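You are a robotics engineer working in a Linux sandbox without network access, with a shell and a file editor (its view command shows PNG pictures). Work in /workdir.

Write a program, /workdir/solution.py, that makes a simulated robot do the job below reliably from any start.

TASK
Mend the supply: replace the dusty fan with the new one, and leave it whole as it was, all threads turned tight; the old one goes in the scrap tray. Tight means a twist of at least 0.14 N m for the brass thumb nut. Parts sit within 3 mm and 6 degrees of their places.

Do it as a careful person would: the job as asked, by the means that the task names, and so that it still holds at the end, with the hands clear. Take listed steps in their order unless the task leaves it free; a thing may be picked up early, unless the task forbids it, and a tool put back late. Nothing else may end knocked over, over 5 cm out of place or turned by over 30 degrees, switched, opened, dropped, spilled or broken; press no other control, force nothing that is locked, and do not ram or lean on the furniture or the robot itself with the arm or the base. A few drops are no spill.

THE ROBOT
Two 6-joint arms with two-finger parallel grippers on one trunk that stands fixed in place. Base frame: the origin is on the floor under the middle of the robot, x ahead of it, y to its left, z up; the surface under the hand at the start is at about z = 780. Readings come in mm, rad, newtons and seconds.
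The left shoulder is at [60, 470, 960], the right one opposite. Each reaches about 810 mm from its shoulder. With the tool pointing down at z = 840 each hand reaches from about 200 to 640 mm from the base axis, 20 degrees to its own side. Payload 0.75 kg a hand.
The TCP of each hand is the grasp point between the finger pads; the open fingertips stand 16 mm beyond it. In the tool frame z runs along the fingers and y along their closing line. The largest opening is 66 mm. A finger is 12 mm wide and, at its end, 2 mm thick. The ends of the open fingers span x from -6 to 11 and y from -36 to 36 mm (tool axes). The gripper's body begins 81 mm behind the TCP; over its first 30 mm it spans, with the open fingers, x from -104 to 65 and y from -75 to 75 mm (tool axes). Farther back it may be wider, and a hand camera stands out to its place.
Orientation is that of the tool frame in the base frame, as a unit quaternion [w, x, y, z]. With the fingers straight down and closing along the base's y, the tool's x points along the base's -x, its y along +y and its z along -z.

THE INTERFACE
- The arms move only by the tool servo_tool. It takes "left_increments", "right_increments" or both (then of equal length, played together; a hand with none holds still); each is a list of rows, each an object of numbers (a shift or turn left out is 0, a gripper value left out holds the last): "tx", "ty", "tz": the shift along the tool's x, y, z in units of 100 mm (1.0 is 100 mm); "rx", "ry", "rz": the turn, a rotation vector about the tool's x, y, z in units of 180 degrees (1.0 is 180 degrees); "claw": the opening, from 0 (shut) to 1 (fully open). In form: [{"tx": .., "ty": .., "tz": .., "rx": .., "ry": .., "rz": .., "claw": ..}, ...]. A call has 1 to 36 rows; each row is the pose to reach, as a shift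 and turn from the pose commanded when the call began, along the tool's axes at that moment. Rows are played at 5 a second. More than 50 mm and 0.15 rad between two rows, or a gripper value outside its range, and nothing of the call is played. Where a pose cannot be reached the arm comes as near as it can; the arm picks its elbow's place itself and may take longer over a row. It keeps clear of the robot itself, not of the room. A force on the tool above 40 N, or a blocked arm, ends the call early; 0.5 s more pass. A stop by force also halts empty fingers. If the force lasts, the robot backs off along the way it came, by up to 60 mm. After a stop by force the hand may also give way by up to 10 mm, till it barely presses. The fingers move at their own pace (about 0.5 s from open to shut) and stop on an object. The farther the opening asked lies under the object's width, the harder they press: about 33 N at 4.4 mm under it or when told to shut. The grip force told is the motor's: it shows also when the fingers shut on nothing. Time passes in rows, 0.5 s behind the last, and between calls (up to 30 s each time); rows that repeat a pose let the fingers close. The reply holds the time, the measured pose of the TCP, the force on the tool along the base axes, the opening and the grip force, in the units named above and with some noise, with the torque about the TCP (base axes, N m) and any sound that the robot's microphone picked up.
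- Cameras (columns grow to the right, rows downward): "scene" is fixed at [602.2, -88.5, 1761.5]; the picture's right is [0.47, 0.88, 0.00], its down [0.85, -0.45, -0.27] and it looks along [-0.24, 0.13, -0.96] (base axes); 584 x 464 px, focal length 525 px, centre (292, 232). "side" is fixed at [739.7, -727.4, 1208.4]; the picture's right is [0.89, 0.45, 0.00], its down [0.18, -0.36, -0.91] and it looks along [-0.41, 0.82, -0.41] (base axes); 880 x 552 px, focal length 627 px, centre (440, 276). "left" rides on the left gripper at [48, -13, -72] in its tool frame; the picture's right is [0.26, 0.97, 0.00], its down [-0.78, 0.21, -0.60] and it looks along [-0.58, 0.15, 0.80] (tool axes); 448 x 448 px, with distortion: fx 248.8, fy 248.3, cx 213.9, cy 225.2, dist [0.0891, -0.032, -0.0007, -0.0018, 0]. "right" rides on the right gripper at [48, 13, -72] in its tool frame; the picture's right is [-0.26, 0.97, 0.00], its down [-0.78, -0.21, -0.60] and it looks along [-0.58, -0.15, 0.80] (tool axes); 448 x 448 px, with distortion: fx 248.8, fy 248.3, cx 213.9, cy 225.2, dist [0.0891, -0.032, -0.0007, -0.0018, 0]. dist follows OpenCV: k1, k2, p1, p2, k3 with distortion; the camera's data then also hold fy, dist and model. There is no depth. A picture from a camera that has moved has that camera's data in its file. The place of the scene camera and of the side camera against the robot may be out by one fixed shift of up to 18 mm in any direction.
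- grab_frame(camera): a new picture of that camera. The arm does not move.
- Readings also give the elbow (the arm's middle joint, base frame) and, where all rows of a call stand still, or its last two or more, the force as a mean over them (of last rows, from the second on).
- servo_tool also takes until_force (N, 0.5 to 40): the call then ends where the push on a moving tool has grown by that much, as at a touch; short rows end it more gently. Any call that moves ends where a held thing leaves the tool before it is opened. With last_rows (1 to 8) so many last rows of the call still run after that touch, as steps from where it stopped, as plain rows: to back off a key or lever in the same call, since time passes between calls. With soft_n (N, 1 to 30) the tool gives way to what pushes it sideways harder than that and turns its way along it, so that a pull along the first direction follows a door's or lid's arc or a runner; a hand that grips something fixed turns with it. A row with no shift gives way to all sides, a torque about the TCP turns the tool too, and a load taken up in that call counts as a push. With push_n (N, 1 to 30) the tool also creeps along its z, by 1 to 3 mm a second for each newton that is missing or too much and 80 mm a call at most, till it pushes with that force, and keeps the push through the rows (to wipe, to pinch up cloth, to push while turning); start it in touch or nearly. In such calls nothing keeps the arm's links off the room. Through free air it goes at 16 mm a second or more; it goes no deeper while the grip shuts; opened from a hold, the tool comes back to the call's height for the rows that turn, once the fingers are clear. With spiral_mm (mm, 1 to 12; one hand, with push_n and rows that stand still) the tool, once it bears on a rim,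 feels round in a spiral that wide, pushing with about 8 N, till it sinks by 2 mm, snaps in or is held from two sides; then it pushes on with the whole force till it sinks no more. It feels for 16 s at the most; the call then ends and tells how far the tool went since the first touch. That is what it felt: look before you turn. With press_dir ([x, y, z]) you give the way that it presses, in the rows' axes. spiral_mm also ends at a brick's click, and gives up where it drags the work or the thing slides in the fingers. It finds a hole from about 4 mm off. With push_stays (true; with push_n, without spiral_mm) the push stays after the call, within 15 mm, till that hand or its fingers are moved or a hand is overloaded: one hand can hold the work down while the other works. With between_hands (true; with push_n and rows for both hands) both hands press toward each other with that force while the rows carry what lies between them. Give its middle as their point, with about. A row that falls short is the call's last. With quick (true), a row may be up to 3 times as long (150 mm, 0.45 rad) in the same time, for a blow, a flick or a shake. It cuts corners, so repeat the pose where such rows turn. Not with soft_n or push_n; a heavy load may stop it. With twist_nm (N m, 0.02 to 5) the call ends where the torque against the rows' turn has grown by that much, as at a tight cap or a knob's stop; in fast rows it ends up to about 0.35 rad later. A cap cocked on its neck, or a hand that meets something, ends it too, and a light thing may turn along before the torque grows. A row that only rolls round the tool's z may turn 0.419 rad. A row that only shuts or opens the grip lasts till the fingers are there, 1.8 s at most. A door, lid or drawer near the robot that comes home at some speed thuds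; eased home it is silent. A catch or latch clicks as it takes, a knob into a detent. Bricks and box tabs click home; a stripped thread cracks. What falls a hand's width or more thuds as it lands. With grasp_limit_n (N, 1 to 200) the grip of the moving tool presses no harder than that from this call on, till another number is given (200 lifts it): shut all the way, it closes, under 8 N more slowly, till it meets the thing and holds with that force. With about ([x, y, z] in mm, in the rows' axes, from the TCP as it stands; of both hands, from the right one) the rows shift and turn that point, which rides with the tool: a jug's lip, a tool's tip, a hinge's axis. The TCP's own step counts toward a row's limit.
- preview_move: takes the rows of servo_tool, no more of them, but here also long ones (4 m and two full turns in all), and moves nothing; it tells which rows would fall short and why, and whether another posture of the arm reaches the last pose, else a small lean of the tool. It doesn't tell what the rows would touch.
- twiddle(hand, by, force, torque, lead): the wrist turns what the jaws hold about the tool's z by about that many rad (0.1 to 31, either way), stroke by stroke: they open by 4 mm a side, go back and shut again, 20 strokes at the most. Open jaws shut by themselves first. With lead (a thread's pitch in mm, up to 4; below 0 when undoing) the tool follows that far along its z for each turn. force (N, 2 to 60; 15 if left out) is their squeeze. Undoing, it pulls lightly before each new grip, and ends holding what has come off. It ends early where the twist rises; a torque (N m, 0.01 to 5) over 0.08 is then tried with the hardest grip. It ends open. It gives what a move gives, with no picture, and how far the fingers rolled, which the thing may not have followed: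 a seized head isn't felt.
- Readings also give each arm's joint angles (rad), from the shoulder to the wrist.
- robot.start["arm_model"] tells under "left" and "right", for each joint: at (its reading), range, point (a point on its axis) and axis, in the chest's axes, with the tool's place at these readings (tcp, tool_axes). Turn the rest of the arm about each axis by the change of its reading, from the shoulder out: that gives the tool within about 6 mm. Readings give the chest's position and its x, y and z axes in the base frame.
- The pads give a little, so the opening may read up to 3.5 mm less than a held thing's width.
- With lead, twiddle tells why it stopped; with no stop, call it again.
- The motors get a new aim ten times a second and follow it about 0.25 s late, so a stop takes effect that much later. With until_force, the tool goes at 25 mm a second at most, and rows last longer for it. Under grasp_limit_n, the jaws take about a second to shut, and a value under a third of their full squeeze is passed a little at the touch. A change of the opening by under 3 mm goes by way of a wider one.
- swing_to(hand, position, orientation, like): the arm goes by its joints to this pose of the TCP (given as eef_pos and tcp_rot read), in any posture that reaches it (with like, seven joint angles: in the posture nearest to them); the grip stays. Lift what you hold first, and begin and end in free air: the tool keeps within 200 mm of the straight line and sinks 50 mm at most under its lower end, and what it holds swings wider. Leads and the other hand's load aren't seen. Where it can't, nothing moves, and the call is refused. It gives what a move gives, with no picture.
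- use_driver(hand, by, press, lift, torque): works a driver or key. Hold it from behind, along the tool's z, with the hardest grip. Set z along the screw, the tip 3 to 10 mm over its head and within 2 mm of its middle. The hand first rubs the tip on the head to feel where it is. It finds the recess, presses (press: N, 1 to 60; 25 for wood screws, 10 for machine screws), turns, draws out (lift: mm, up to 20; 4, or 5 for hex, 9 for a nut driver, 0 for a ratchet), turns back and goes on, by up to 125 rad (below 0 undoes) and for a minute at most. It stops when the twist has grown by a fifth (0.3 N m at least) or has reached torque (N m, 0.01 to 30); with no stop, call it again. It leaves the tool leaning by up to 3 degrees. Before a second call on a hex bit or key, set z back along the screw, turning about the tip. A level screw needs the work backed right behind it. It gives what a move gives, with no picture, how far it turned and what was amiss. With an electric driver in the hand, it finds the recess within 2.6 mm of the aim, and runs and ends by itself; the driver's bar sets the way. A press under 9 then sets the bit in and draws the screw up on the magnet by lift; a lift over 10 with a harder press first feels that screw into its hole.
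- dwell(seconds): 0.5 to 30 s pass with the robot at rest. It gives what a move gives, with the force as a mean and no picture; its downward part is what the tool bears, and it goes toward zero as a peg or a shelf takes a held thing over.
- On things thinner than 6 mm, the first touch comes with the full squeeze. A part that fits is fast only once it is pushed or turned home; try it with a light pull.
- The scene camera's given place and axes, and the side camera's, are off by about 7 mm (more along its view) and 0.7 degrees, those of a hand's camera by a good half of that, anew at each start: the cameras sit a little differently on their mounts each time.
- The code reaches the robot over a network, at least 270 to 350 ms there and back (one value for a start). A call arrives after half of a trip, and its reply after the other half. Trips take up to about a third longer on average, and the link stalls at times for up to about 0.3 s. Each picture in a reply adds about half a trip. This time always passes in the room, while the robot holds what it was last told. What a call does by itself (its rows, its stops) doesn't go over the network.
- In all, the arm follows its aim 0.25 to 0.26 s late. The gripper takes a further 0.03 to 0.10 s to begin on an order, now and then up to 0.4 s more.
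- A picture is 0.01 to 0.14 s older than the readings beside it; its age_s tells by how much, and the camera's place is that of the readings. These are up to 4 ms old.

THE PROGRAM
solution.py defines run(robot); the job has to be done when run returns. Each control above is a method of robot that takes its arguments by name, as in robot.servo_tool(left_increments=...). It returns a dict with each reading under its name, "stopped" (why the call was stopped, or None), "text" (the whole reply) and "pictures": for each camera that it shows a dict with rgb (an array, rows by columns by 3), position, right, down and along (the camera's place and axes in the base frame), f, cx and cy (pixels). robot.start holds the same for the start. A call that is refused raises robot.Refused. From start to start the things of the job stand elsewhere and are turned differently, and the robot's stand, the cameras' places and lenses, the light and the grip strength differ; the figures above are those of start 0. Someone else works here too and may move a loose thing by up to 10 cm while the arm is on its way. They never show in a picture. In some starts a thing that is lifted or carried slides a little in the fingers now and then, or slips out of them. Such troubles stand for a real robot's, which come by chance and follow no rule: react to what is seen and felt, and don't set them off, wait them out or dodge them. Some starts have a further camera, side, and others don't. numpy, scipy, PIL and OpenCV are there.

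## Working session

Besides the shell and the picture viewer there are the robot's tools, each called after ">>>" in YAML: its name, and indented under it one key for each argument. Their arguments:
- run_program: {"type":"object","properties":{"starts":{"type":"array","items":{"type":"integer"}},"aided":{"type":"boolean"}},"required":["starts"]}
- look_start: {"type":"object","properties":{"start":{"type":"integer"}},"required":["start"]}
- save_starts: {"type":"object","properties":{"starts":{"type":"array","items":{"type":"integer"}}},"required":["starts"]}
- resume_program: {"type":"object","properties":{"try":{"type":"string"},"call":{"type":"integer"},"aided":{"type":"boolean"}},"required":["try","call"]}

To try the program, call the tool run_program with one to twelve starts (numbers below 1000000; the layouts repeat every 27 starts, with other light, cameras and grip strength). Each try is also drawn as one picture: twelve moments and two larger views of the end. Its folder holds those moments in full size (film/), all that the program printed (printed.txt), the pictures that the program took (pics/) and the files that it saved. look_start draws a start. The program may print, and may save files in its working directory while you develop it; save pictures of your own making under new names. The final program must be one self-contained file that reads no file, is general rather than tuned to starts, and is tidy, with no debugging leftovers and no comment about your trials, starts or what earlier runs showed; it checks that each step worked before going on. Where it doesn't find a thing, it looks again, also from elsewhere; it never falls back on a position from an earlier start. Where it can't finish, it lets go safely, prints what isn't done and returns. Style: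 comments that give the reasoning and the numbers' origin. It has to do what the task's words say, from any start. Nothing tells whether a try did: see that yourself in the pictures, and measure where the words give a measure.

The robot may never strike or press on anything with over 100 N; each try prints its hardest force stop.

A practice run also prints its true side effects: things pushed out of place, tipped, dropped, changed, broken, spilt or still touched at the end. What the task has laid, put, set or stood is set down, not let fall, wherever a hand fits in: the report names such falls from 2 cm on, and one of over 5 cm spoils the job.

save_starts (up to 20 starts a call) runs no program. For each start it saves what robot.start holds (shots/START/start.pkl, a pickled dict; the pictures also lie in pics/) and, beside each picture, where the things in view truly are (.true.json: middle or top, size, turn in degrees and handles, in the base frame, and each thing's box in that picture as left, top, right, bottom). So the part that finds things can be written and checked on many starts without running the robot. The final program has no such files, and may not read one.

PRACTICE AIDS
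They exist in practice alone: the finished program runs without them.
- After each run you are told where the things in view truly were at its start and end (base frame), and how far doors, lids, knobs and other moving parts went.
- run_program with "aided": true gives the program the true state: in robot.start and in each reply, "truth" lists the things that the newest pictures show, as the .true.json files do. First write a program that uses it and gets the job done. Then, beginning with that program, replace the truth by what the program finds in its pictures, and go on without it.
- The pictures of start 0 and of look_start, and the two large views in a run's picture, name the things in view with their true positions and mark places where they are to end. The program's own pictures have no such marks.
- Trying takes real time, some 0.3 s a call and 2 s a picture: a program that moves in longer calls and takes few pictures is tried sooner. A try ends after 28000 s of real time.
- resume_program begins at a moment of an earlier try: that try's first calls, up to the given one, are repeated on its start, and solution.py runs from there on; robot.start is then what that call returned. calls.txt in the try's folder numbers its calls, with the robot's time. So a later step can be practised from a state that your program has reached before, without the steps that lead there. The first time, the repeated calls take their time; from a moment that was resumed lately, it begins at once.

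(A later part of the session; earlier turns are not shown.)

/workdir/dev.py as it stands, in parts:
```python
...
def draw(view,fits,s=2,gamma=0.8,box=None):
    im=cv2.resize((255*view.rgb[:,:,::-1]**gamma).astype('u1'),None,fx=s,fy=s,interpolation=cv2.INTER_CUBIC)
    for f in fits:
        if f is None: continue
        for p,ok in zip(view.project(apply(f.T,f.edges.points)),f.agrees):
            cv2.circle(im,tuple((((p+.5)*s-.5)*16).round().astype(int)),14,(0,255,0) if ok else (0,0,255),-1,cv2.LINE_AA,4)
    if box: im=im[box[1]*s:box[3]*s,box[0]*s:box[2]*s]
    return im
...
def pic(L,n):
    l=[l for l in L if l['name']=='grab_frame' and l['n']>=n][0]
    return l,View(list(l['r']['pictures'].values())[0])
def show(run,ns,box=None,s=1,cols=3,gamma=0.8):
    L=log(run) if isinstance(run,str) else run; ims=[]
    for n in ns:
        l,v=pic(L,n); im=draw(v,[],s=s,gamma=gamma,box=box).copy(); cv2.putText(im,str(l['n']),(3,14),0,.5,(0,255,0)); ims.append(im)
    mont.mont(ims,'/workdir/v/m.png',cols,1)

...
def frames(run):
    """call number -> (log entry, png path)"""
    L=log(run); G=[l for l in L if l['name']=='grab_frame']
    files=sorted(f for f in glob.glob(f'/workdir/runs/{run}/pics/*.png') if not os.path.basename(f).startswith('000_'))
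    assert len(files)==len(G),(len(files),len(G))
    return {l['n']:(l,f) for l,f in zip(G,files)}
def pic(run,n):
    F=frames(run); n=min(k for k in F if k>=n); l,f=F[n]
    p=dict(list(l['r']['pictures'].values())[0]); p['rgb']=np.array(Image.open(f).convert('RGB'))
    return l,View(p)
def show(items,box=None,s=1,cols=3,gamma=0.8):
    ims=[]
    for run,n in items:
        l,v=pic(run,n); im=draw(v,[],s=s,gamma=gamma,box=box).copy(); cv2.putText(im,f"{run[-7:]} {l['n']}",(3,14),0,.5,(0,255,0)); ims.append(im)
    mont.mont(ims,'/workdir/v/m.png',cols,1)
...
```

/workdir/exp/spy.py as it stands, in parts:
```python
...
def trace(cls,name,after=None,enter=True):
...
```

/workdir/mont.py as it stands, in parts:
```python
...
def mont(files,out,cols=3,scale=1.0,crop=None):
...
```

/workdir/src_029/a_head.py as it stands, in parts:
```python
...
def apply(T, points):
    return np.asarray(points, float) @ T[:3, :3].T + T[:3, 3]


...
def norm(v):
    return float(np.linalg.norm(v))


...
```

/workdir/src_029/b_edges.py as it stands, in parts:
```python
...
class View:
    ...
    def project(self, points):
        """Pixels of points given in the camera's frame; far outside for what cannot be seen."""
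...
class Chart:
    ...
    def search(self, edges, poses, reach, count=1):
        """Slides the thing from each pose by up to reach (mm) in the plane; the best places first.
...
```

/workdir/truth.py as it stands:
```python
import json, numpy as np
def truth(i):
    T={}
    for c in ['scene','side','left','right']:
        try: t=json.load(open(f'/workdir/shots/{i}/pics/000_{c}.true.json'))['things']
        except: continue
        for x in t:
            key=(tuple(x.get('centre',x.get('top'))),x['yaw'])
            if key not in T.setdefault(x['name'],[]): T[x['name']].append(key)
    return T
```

```bash
cd /workdir
for s in 175 178 182 196; do echo "== $s"; grep -n -m1 -B9 -A1 "xx" runs/034_start$s/trace.txt | cut -d- -f2- | cut -c1-170; done; grep -c . runs/034_start169/trace.txt; grep "part new fan" runs/034_start169/trace.txt | head -4 | cut -c1-150
python - <<'E'
import cv2,mont,glob
ims=[]
for s,c in ((175,None),(196,None)):
    F=sorted(glob.glob(f'runs/034_start{s}/pics/*.png'))
    print([f.split('/')[-1] for f in F[-45:]])
E
```

```text
== 175
 283  541.9          move r [ 367. -275.  801.] miss [ 1.5 -0.5  0.9 -0.1 -0.1  0.2] slack 232 lead [-28  -1]
 284  541.9          part guard 0.96 at [ 368.3 -275.5  780. ] -119 tcp [-0.3  0.1 21.5] err [-1.2 -2.  -1.9] []
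 285  544.1          correct [-1.1  0.2 -4.5 -0.1 -0.1 -0.5]
 286  544.1          part guard 0.95 at [ 368.6 -275.6  780. ] -119 tcp [-0.1 -2.1 16.6] err [-1.  -1.8 -1.9] []
 286  544.1          aligned
 287  546.3        gripped 48.8 32.8 [ 2.2 -0.  16.6]
 288  549.1        move r [ 367. -275.  842.] miss [-1.  -0.2  0.9  0.1 -0.  -0.4] slack 226 lead [-26   0]
 289  552.0    move r [ 366. -275.  920.] miss [-1.   0.1 -0.5  0.1  0.1  0. ] slack 203 lead [-26  -1]
 290  554.3    !! servo_tool ['stopped in row 8 (right hand): the held thing left the tool; the commanded pose is now the measured one']
412: 290  554.3    xx move the guard slipped out of the right hand
 290  554.3    xx mount the guard slipped out of the right hand
== 178
 310  560.8          move l [528. 214. 801.] miss [ 0.2  0.9  0.3  0.  -0.1 -0.3] slack 64 lead [-39  -6]
 311  560.8          part guard 0.97 at [528.5 212.8 780. ] -171 tcp [-0.3 -1.7 21.3] err [-0.6 -0.7 -1.6] []
 312  562.8          correct [-0.2 -0.8 -4.3 -0.2 -0.   0.3]
 313  562.8          part guard 0.95 at [528.2 212.6 780. ] -171 tcp [-0.2 -0.7 17.6] err [-0.4 -0.8 -1.5] []
 313  562.8          aligned
 314  564.9        gripped 48.9 33.2 [ 0.7 -0.  17.6]
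 315  567.9        move l [529. 213. 843.] miss [-0.7  0.5 -1.  -0.1 -0.1  0.2] slack 61 lead [-40  -8]
 316  571.0    move l [529. 214. 920.] miss [-0.4  0.3  0.3  0.2 -0.2 -0.3] slack 44 lead [-40  -7]
 317  573.4    !! servo_tool ['stopped in row 9 (left hand): the held thing left the tool; the commanded pose is now the measured one']
450: 317  573.4    xx move the guard slipped out of the left hand
 317  573.4    xx mount the guard slipped out of the left hand
== 182
 129  295.8      move r [322. -25. 890.] miss [ 0.6  0.9 -1.4 -0.4 -0.3  0.3] slack 68 lead [-35  -6]
 130  295.8      lid 0.98 tcp [23.9 -1.6 58.1] tilt 0.5 at [337.  -4.] -121 err [ 0.5  1.4 -0.9]
 130  295.8      held 0.89 1 [ 1.7 -0.1 16.6] axis [-0.4  0.2] gap 48.8
 130  295.8      on lid [23.97  0.05 41.47] rot [ 0.2 -0.3  0.4] []
 130  295.8  lay_aside  R R 
 130  295.8    set_down  R [ 350.8 -280.1  780. ] 66.0
 131  298.5      move r [323. -24. 920.] miss [ 0.  -0.2 -1.5 -0.3 -0.   0. ] slack 59 lead [-37  -7]
 132  302.0      move r [ 349. -279.  920.] miss [ 1.8 -0.2  5.7  0.6 -0.9  0.2] slack 220 lead [-28   0]
 133  304.8      !! servo_tool ['stopped in row 9 (right hand): the held thing left the tool; the commanded pose is now the measured one']
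172: 133  304.8      xx move the guard slipped out of the right hand
 133  304.8      xx set_down the guard slipped out of the right hand
== 196
 142  263.7        held 0.96 1 [-0.2  0.  22.2] axis [0.3 0. ] gap 18.3
 142  263.7        on lid [  5.15 -19.66  30.65] rot [-0.5  0.1] []
 143  266.6        move l [397. 113. 892.] miss [-0.8  1.  -2.5  0.3  0.1  0.3] slack 79 lead [-29  -2]
 144  266.6        lid 0.83 tcp [  4.3 -20.2  59.1] tilt 0.5 at [417. 116.] -94 err [-2.3  0.8 -6. ]
 144  266.6        held 0.96 1 [ 0.   0.  22.1] axis [-0.1  0. ] gap 18.3
 144  266.6        on lid [  4.55 -20.33  37.03] rot [-0.5  0.1] []
 144  266.6    lay_aside  L L
 144  266.6      set_down  L [440.1 255.5 780. ] 32.0
 145  271.8        !! servo_tool ['stopped in row 6 (left hand): the held thing left the tool; the commanded pose is now the measured one']
178: 145  271.8        xx move the thumb nut slipped out of the left hand
 145  271.8        xx set_down the thumb nut slipped out of the left hand
943
 222  434.9          part new fan 0.92 at [542.1  31.  780. ] 2 tcp [ -1.4  80.8 108.7] err [-1.   3.3 -5.1] []
 226  444.9        part new fan 0.95 at [550.9  51.6 780. ] 8 tcp [-54.2 -14.9  76.7] err [ 4.1  0.3 -4.1] []
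 231  456.7        part new fan 0.95 at [542.2  32.4 780. ] 2 tcp [ 5.7 60.9 70.8] err [ 1.3  2.9 -5.8] []
 233  460.4          part new fan 1.00 at [544.2  32.5 780. ] 2 tcp [-2.1 20.8 42.5] err [ 0.2  3.2 -5.8] []
['299_right.png', '301_right.png', '303_right.png', '305_right.png', '307_right.png', '311_right.png', '314_right.png', '318_right.png', '322_right.png', '324_right.png', '327_right.png', '329_right.png', '338_right.png', '341_right.png', '344_right.png', '348_right.png', '351_right.png', '355_right.png', '360_right.png', '364_right.png', '367_right.png', '371_right.png', '376_right.png', '380_right.png', '383_right.png', '387_right.png', '392_right.png', '396_right.png', '399_right.png', '401_right.png', '404_right.png', '408_right.png', '411_right.png', '414_right.png', '417_right.png', '420_right.png', '423_right.png', '426_right.png', '430_right.png', '433_right.png', '437_right.png', '441_right.png', '446_right.png', '449_right.png', '453_right.png']
['175_left.png', '182_left.png', '184_left.png', '186_left.png', '188_left.png', '190_left.png', '193_left.png', '197_left.png', '200_left.png', '203_left.png', '207_left.png', '210_left.png', '213_left.png', '216_left.png', '217_left.png', '218_left.png', '221_left.png', '224_left.png', '226_left.png', '229_left.png', '232_left.png', '234_left.png', '237_left.png', '239_left.png', '242_left.png', '245_left.png', '248_left.png', '250_left.png', '252_left.png', '256_left.png', '259_left.png', '261_left.png', '263_left.png', '266_left.png', '270_left.png', '272_left.png', '274_left.png', '277_left.png', '280_left.png', '282_left.png', '285_left.png', '288_left.png', '291_left.png', '293_left.png', '295_left.png']
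```

```bash
cd /workdir && python -c "
from dev import *
show([('034_start175',293),('034_start175',299),('034_start175',303),('034_start196',166),('034_start196',175),('034_start196',182)],cols=3,s=1)"; sed -n '413,440p' runs/034_start175/trace.txt | cut -c1-150 | grep -v " move "; sed -n '179,250p' runs/034_start196/trace.txt | cut -c1-150 | grep -v " move " | head -30
```

```text
 290  554.3    xx mount the guard slipped out of the right hand
 290  554.3  clear_hands 
 290  554.3    put_away  R
 291  555.8      xx put_away the guard slipped out of the right hand
 292  557.2    recover  R guard [ 329.6 -130.5  896.5]
 292  557.2      find  R guard [ 329.6 -130.5  930. ]
 295  559.9        xx see_part the guard is not to be seen
 298  566.9        part guard 0.25 at [ 335.4 -162.5  780. ] -136 tcp [-17.5 -26.8 156.6] err [-8.2  4.8 -1.9] []
 298  566.9  visit_supply  R 66.0
 300  570.6    lid 0.98 tcp [ 13.1   3.1 100.6] tilt 6.2 at [329. -54.] -119 err [ 1.9 -1.2 -2.3]
 300  570.6  mount  guard
 300  570.6    make_ready  guard  8.0 
 300  570.6      fetch  guard 
 300  570.6        find  R guard [ 334.8 -161.8  912. ]
 304  579.2          xx see_part the guard is not to be seen
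 307  586.1          part guard 0.24 at [ 336.6 -164.8  780. ] -137 tcp [ -0.2  -2.8 153.7] err [-9.3  4.2 -1.4] []
 311  594.7        xx see_part the guard is not to be seen
 311  594.7        xx fetch the guard is not to be seen
 311  594.7      xx make_ready the guard is not to be seen
 311  594.7    xx mount the guard is not to be seen
 145  271.8        xx set_down the thumb nut slipped out of the left hand
 145  271.8      xx lay_aside the thumb nut slipped out of the left hand
 145  271.8    xx take_off_nut the thumb nut slipped out of the left hand
 145  271.8  clear_hands 
 145  271.8    put_away  L
 146  273.2      xx put_away the thumb nut slipped out of the left hand
 147  275.0    recover  L thumb nut [397.8 115.7 894.3]
 147  275.0      visit_supply  L 66.0
 151  280.6        lid 0.98 tcp [ 7.2  0.6 91.8] tilt 1.1 at [416. 113.] -94 err [-2.2 -0.2 -5.7]
 152  280.6      lid 0.98 tcp [ 7.3  0.6 91.9] tilt 1.1 at [416. 113.] -94 err [-2.1 -0.3 -5.6]
 152  280.6      nut height None {} 0.47 []
 152  280.6      find  L thumb nut [397.8 115.7 930. ]
 154  283.3        xx see_part the thumb nut is not to be seen
 156  285.6        xx see_part the thumb nut is not to be seen
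 158  288.2        xx see_part the thumb nut is not to be seen
 161  293.6        xx see_part the thumb nut is not to be seen
 164  300.6        xx see_part the thumb nut is not to be seen
 167  306.1        xx see_part the thumb nut is not to be seen
 170  311.5        xx see_part the thumb nut is not to be seen
 173  317.3        xx see_part the thumb nut is not to be seen
 176  324.5        xx see_part the thumb nut is not to be seen
 179  329.9        xx see_part the thumb nut is not to be seen
 179  329.9        xx find the thumb nut is not to be seen
 179  329.9      find_on_supply  thumb nut
 181  332.8        xx see_part the thumb nut is not to be seen
 182  332.8        xx see_part the thumb nut is not to be seen
 183  332.8        part thumb nut 0.99 at [405.6 123.9 830. ] -94 tcp [ 19.4  12.3 103. ] err [-2.1 -0.3 -5.6] []
 183  332.8  visit_supply  L 66.0
 186  339.4    lid 0.98 tcp [12.9 -1.  92.8] tilt 0.1 at [416. 114.] -94 err [-1.8 -0.2 -5.7]
 186  339.4  pick_up  thumb nut
```

View /workdir/v/m.png

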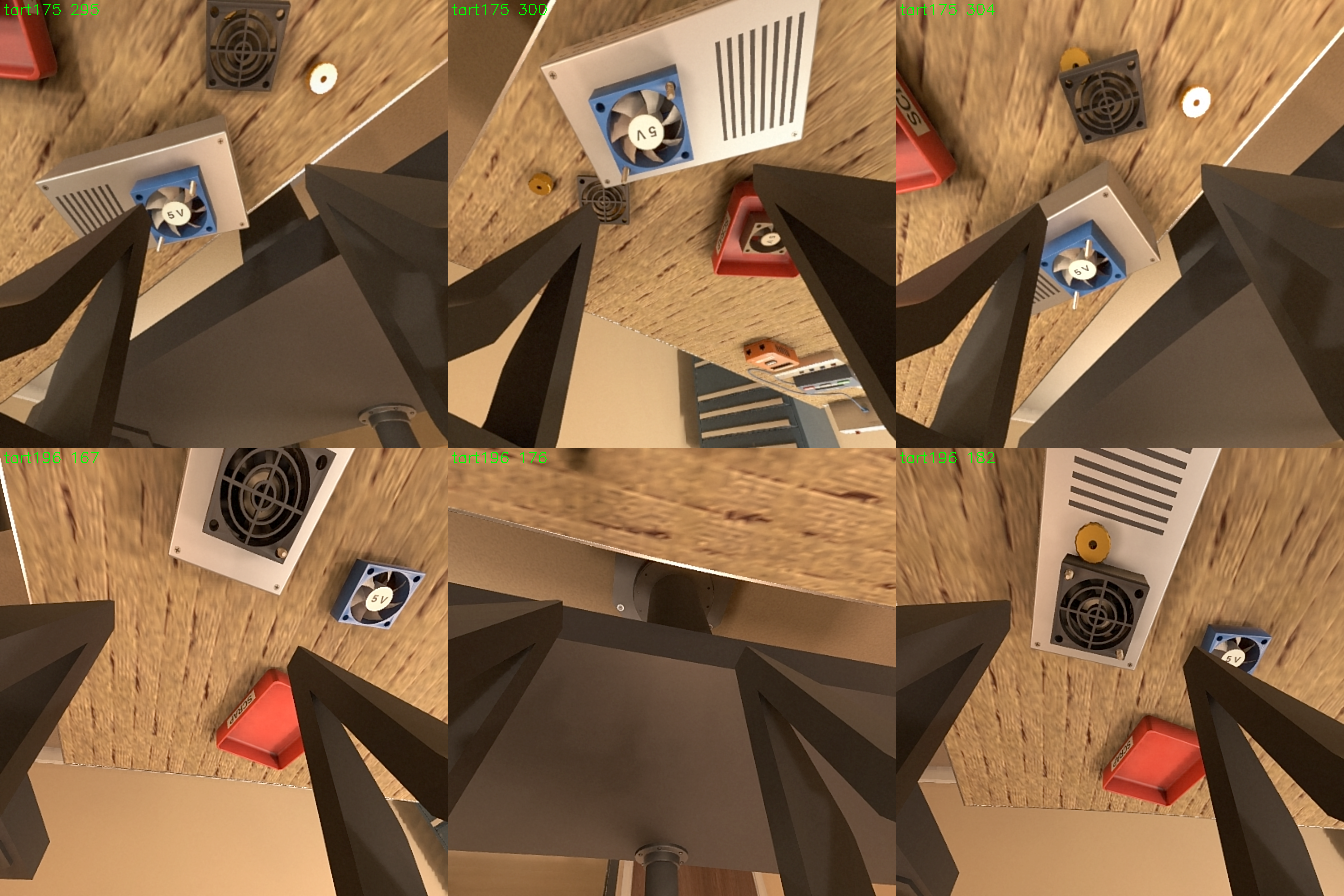

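```bash
cd /workdir && cat > t100.py <<'E'
import glob,re,numpy as np,collections
# changes of the hold between two looks of one carry
out=collections.defaultdict(list); carries=collections.Counter()
for f in sorted(glob.glob('runs/0*/trace.txt')):
    if f[5:8] not in ('013','014','019','028','034'): continue
    last=None; kind=None
    for t in open(f):
        m=re.search(r'gripped ([\d.]+) \S+ \[(.*?)\]',t)
        if m:
            h=np.array(m.group(2).split(),float); kind='nut' if float(m.group(1))<25 else 'guard' if h[2]<18.5 and abs(h[0])<4 else 'fan'
            last=None; first=h; carries[kind]+=1; continue
        m=re.search(r'held ([\d.]+) \d+ \[(.*?)\] axis \[(.*?)\]',t)
        if m and kind and float(m.group(1))>0.65:
            h=np.r_[np.array(m.group(2).split(),float),np.array(m.group(3).split(),float)]
            if last is not None and (np.abs(h-last)[:3].max()>2 or np.abs(h-last)[3:].max()>4): out[kind].append((f[5:-10],t.split()[0],(h-last).round(1).tolist()))
            last=h
print(carries)
for k,v in out.items():
    print(k,len(v))
    for x in v[:16]: print('  ',*x)
E
python t100.py; grep -E "draw_near|slide|take_off_nut|lid 0" runs/034_start196/trace.txt | awk '/lid/{a=$0; sub(/.* at /,"",a); sub(/ err.*/,"",a); printf "%s ",a; next}{print ""; print $1,$3}' | head -12 | cut -c1-900
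```

```text
Counter({'nut': 204, 'fan': 193, 'guard': 103})
nut 5
   013_start63 421 [0.9, -0.1, -2.1, 0.7, 0.0]
   013_start66 354 [-1.3, 0.2, 2.1, 0.0, 0.0]
   019_start110 417 [-1.3, 0.2, 2.2, 0.1, 0.1]
   034_start174 358 [1.5, 0.0, -0.8, -8.1, 0.0]
   034_start219 518 [1.3, -0.2, -2.3, -0.5, -0.0]
guard 1
   013_start70 112 [0.0, 0.1, 2.8, -1.2, -0.3]
fan 5
   013_start70 140 [0.2, 0.1, 3.1, -2.2, -0.7]
   013_start71 178 [0.6, -0.1, 3.3, -2.3, 0.6]
   028_start140 194 [0.3, -0.0, 2.5, -1.9, 0.3]
   034_start187 199 [2.0, -0.5, 9.9, -1.9, 1.7]
   034_start187 201 [-2.7, 0.0, 3.0, 2.9, -0.5]
[438.  95.] -92 
8 take_off_nut

8 draw_near
   8   11.8      slide  [417.8 116.5 830. ] [438.  94.] -92 [437.  94.] -93 [438.  94.] -93 [438.  94.] -93 [437.  95.] -92 [438.  94.] -93 [416. 116.] -93 [416. 114.] -94 [417. 114.] -94 [417. 114.] -94 [417. 114.] -94 [417. 113.] -94 [417. 114.] -94 [417. 114.] -94 [416. 114.] -94 [417. 114.] -94 [417. 114.] -94 [417. 114.] -94 [417. 114.] -94 [417. 114.] -94 [417. 114.] -94 [417. 114.] -94 [417. 113.] -94 [417. 114.] -94 [417. 114.] -94 [417. 114.] -94 [417. 114.] -94 [417. 114.] -94 [417. 114.] -94 
98 take_off_nut

98 draw_near
[418. 116.] -94 [418. 116.] -94 [418. 116.] -94 [418. 117.] -94 [418. 116.] -94 [418. 116.] -94 [418. 116.] -94 [418. 116.] -94 [418. 116.] -94 [417. 116.] -94 [417. 116.] -94 [417. 116.] -94 [418. 116.] -94 [417. 116.] -94 [417. 116.] -94 [417. 116.] -94 [417. 116.] -94 [417. 116.] -94 [417. 116.] -94 
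145 xx
[416. 113.] -94 [416. 113.] -94 [416. 114.] -94 [416. 114.] -94 [416. 114.] -94 [416. 114.] -94 [416. 114.] -94 [416. 114.] -94 [416. 114.] -94 
```

```bash
cd /workdir && cat > t101.py <<'E'
import glob,re,numpy as np,collections
# depth of the grasp at the grip, and at the last look of that carry
R=collections.defaultdict(list)
for f in sorted(glob.glob('runs/0*/trace.txt')):
    if f[5:8] not in ('013','014','019','028','034'): continue
    cur=None; name=None
    for t in open(f):
        m=re.search(r'(take_off|fetch|nut_comes_off) +(.*)',t)
        if m and 'xx' not in t: name='nut' if 'nut' in t else 'guard' if 'guard' in t else 'fan'
        m=re.search(r'gripped ([\d.]+) \S+ \[(.*?)\]',t)
        if m: cur=dict(run=f[5:-10],n=t.split()[0],h=np.array(m.group(2).split(),float),looks=[],out=False); R[name].append(cur); continue
        m=re.search(r'held ([\d.]+) \d+ \[(.*?)\] axis',t)
        if m and cur and float(m.group(1))>0.65: cur['looks'].append(float(m.group(2).split()[2]))
        if 'left the tool' in t and cur: cur['out']=True
for k,v in R.items():
    d=np.array([c['looks'][-1]-c['h'][2] for c in v if c['looks']])
    print(k,len(v),'change',np.percentile(d,[0,5,50,95,99,100]).round(1),'depth',np.percentile([c['looks'][0] for c in v if c['looks']],[0,10,50,90,100]))
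    for c in v:
        if c['out'] or (c['looks'] and max(c['looks'])-c['h'][2]>2.2 and k!='nut'): print('   ',c['run'],c['n'],c['h'],c['looks'][:6],'OUT'*c['out'])
E
python t101.py
```

```text
nut 204 change [-2.3 -1.4 -0.2  0.9  3.7  7.7] depth [16.5  17.6  19.3  21.37 24.2 ]
    013_start69 51 [-0.2 -0.  21.2] [20.6] OUT
    034_start196 141 [-0.5 -0.  21.8] [22.2, 22.1] OUT
guard 105 change [-1.  -0.6 -0.2  0.3  2.5  2.7] depth [15.2  15.6  17.05 18.09 20.5 ]
    013_start70 103 [ 0.4  0.  17.9] [17.6, 17.4, 17.5, 20.3] 
    014_start80 309 [-0.3 -0.  18. ] [20.5, 20.6, 20.6, 20.6, 20.6, 20.6] 
    014_start86 152 [ 1.3 -0.  18. ] [18.3, 18.3, 18.3] OUT
    019_start108 117 [ 1.1 -0.  17.5] [17.4, 17.5, 17.3] OUT
    019_start108 313 [ 1.3  0.  15.5] [18.0, 18.0, 17.9, 17.9, 17.9, 17.9] 
    028_start140 162 [ 1.9 -0.  18.5] [18.5, 18.5, 18.3] OUT
    028_start140 315 [ 1.4  0.  18.3] [] OUT
    034_start175 287 [ 2.2 -0.  16.6] [] OUT
    034_start178 314 [ 0.7 -0.  17.6] [] OUT
    034_start182 125 [ 1.6 -0.  16.7] [16.5, 16.7, 16.6] OUT
fan 191 change [-0.9 -0.5 -0.1  3.1  7.1 12.5] depth [17.1 18.5 20.1 21.4 32.4]
    013_start56 186 [ 5.8  0.  19.6] [22.1] 
    013_start56 258 [ 2.2  0.  21.5] [28.0, 28.1, 28.1, 28.1, 28.1, 28.1] 
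    013_start70 129 [ 0.5  0.  18.8] [18.2, 18.1, 18.1, 18.1, 21.2] 
    013_start70 240 [ 0.6  0.  18.6] [20.9, 20.9, 20.9, 20.9, 20.8, 20.8] 
    013_start71 158 [ 0.7  0.  18.9] [18.9, 18.8, 18.9, 18.8, 22.1] 
    014_start79 257 [ 0.4  0.  21.2] [25.6, 25.6, 25.6, 25.6, 25.6, 25.6] 
    014_start80 220 [-0.5  0.  20.3] [24.2] 
    014_start86 263 [ 1.8  0.  20.5] [22.9, 22.9, 22.9, 22.9, 22.9, 22.9] 
    019_start108 232 [-0.5 -0.  20. ] [22.7] 
    019_start110 169 [-2.5  0.  19.8] [22.3] 
    028_start165 291 [ 6.8 -0.  18.9] [21.1] 
    034_start174 181 [ 0.8 -0.  21.4] [28.0] 
    034_start178 187 [ 1.2 -0.  21. ] [32.4] 
    034_start178 229 [-3.6 -0.  17.3] [20.4] 
    034_start187 192 [ 1.9 -0.  20.6] [20.3, 20.2, 20.3, 30.2, 33.2, 33.3] 
    034_start187 335 [ 1.6 -0.  19.5] [24.7, 24.7, 24.7, 24.7, 24.7, 24.7] 
    034_start191 237 [-0.3 -0.  20.6] [23.7, 23.7, 23.7, 23.7, 23.7, 23.7] 
    034_start219 238 [ 0.7  0.  20.3] [24.7] 
```

```bash
cd /workdir && python - <<'E'
from dev import *
run='028_start140'; F=frames(run); items=[]
for n,(l,f) in F.items():
    t=[t for t in l['r'].get('truth',[]) if 'guard' in t['name']]
    if t and n>316 and l['kw']['camera']!='scene': items.append((n,t[0]))
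print(items[0]); print([n for n,t in items][:30])
ims=[]
for n,t in items[:40]:
    b=t.get('box') or t.get('boxes'); 
    if isinstance(b,dict): b=list(b.values())[0]
    if not b or b[2]-b[0]<55: continue
    l,v=pic(run,n); cx,cy=int(np.clip((b[0]+b[2])/2,55,393)),int(np.clip((b[1]+b[3])/2,55,393))
    ims.append(draw(v,[],s=4,gamma=0.6,box=(cx-55,cy-55,cx+55,cy+55)))
l,v=pic('034_start175',304); ims=ims[:5]+[draw(v,[],s=4,gamma=0.6,box=(150,40,260,150))]
mont.mont(ims,'v/m.png',3,1)
E
```

```text
(323, {'name': 'fan guard', 'centre': [503.0, -172.0, 801.0], 'size': [50.0, 50.0, 7.0], 'yaw': 73.0, 'tilt': 145, 'foot_top_z': [784.0, 818.0]})
[323, 326, 328, 331, 334, 337, 340, 343, 346, 349, 351, 352, 353, 356, 357, 358, 361, 362, 363, 366, 367, 368, 371, 375, 379, 381, 384, 387, 390, 393]
```

View /workdir/v/m.png

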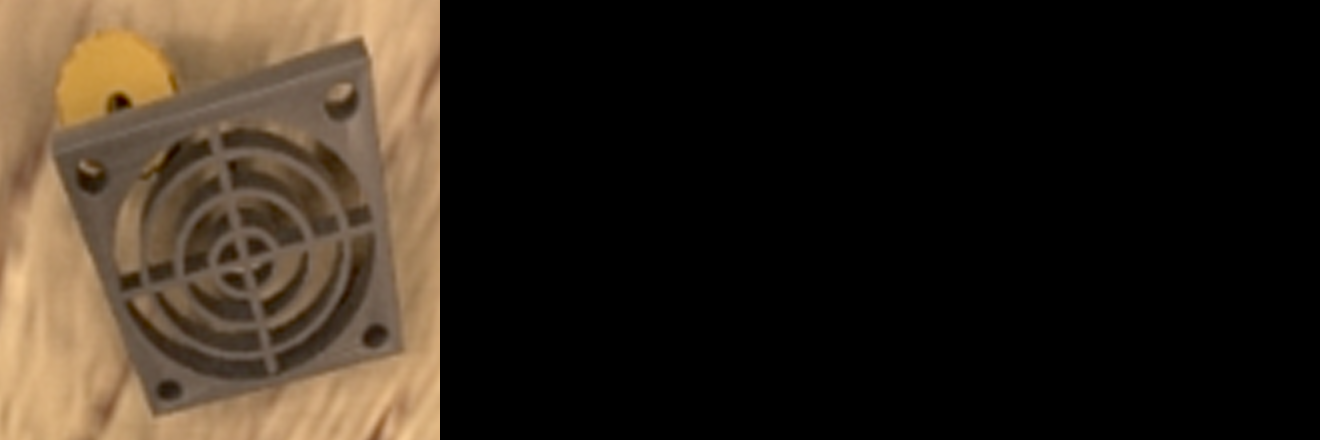

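```bash
cd /workdir && python - <<'E'
from dev import *
run='028_start140'; F=frames(run); ims=[]
for n,(l,f) in F.items():
    t=[t for t in l['r'].get('truth',[]) if 'guard' in t['name']]
    if t and n>316 and l['kw']['camera']!='scene':
        l,v=pic(run,n); P=apply(inv(v.given),t[0]['centre'])
        if P[2]<50 or norm(P)>235: continue
        cx,cy=v.project(P[None])[0].astype(int)
        if 55<cx<393 and 55<cy<260: ims.append(draw(v,[],s=4,gamma=0.6,box=(cx-55,cy-55,cx+55,cy+55)))
print(len(ims)); mont.mont(ims[:6],'v/m.png',3,1)
E
```

```text
14
```

View /workdir/v/m.png

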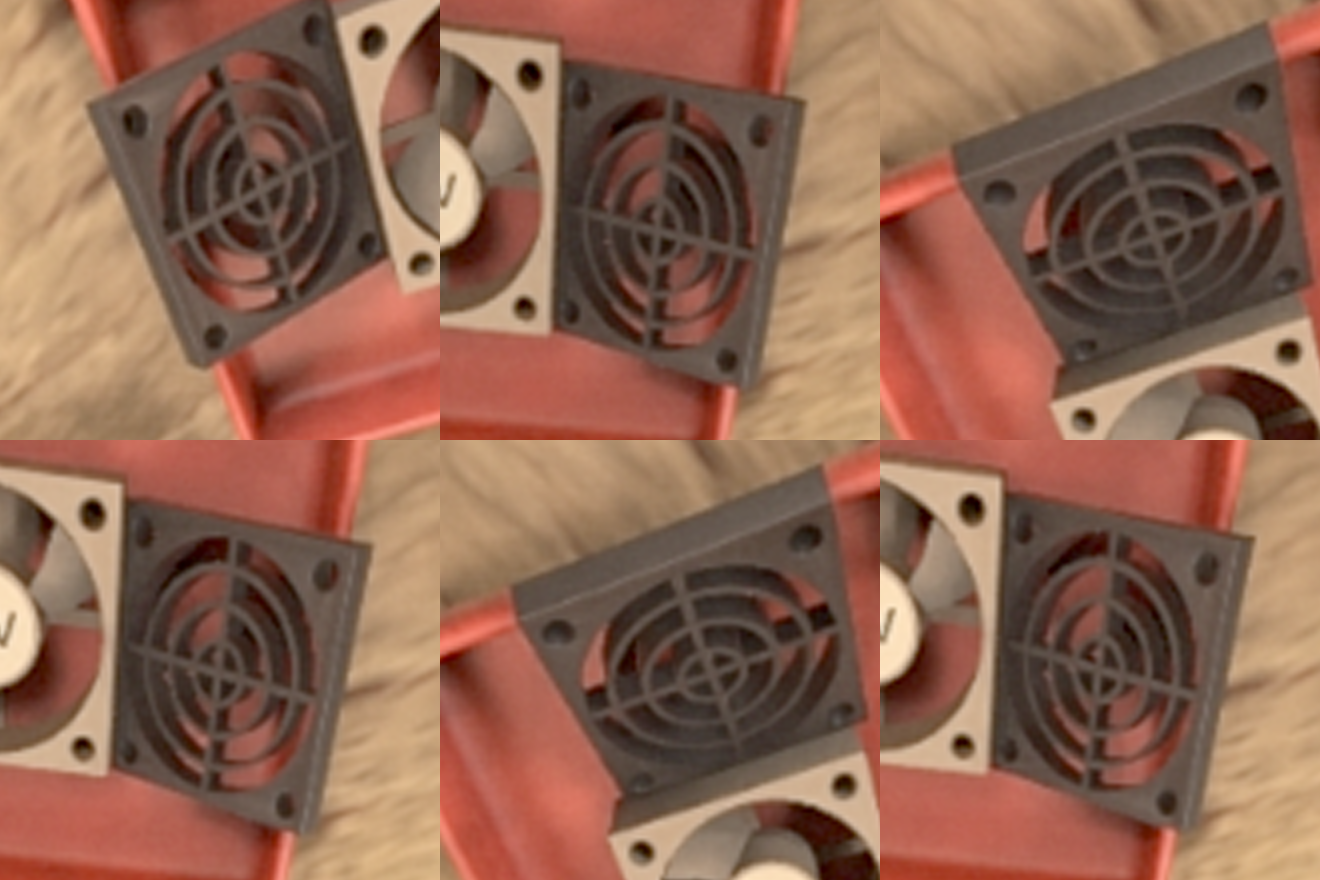

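```bash
cd /workdir && wc -l src/* && ls runs | tail -15
```

```text
   102 src/a_head.py
   265 src/b_edges.py
   152 src/c_models.py
    80 src/d_parts.py
    95 src/e_lid.py
    93 src/f_scene.py
    65 src/g_0kin.py
   380 src/g_arm.py
   185 src/h_bench.py
   280 src/i_hands.py
   535 src/j_job.py
     4 src/z_run.py
  2236 total
033_start30
033_start43
033_start52
034_start169
034_start174
034_start175
034_start176
034_start178
034_start180
034_start182
034_start186
034_start187
034_start191
034_start196
034_start219
```

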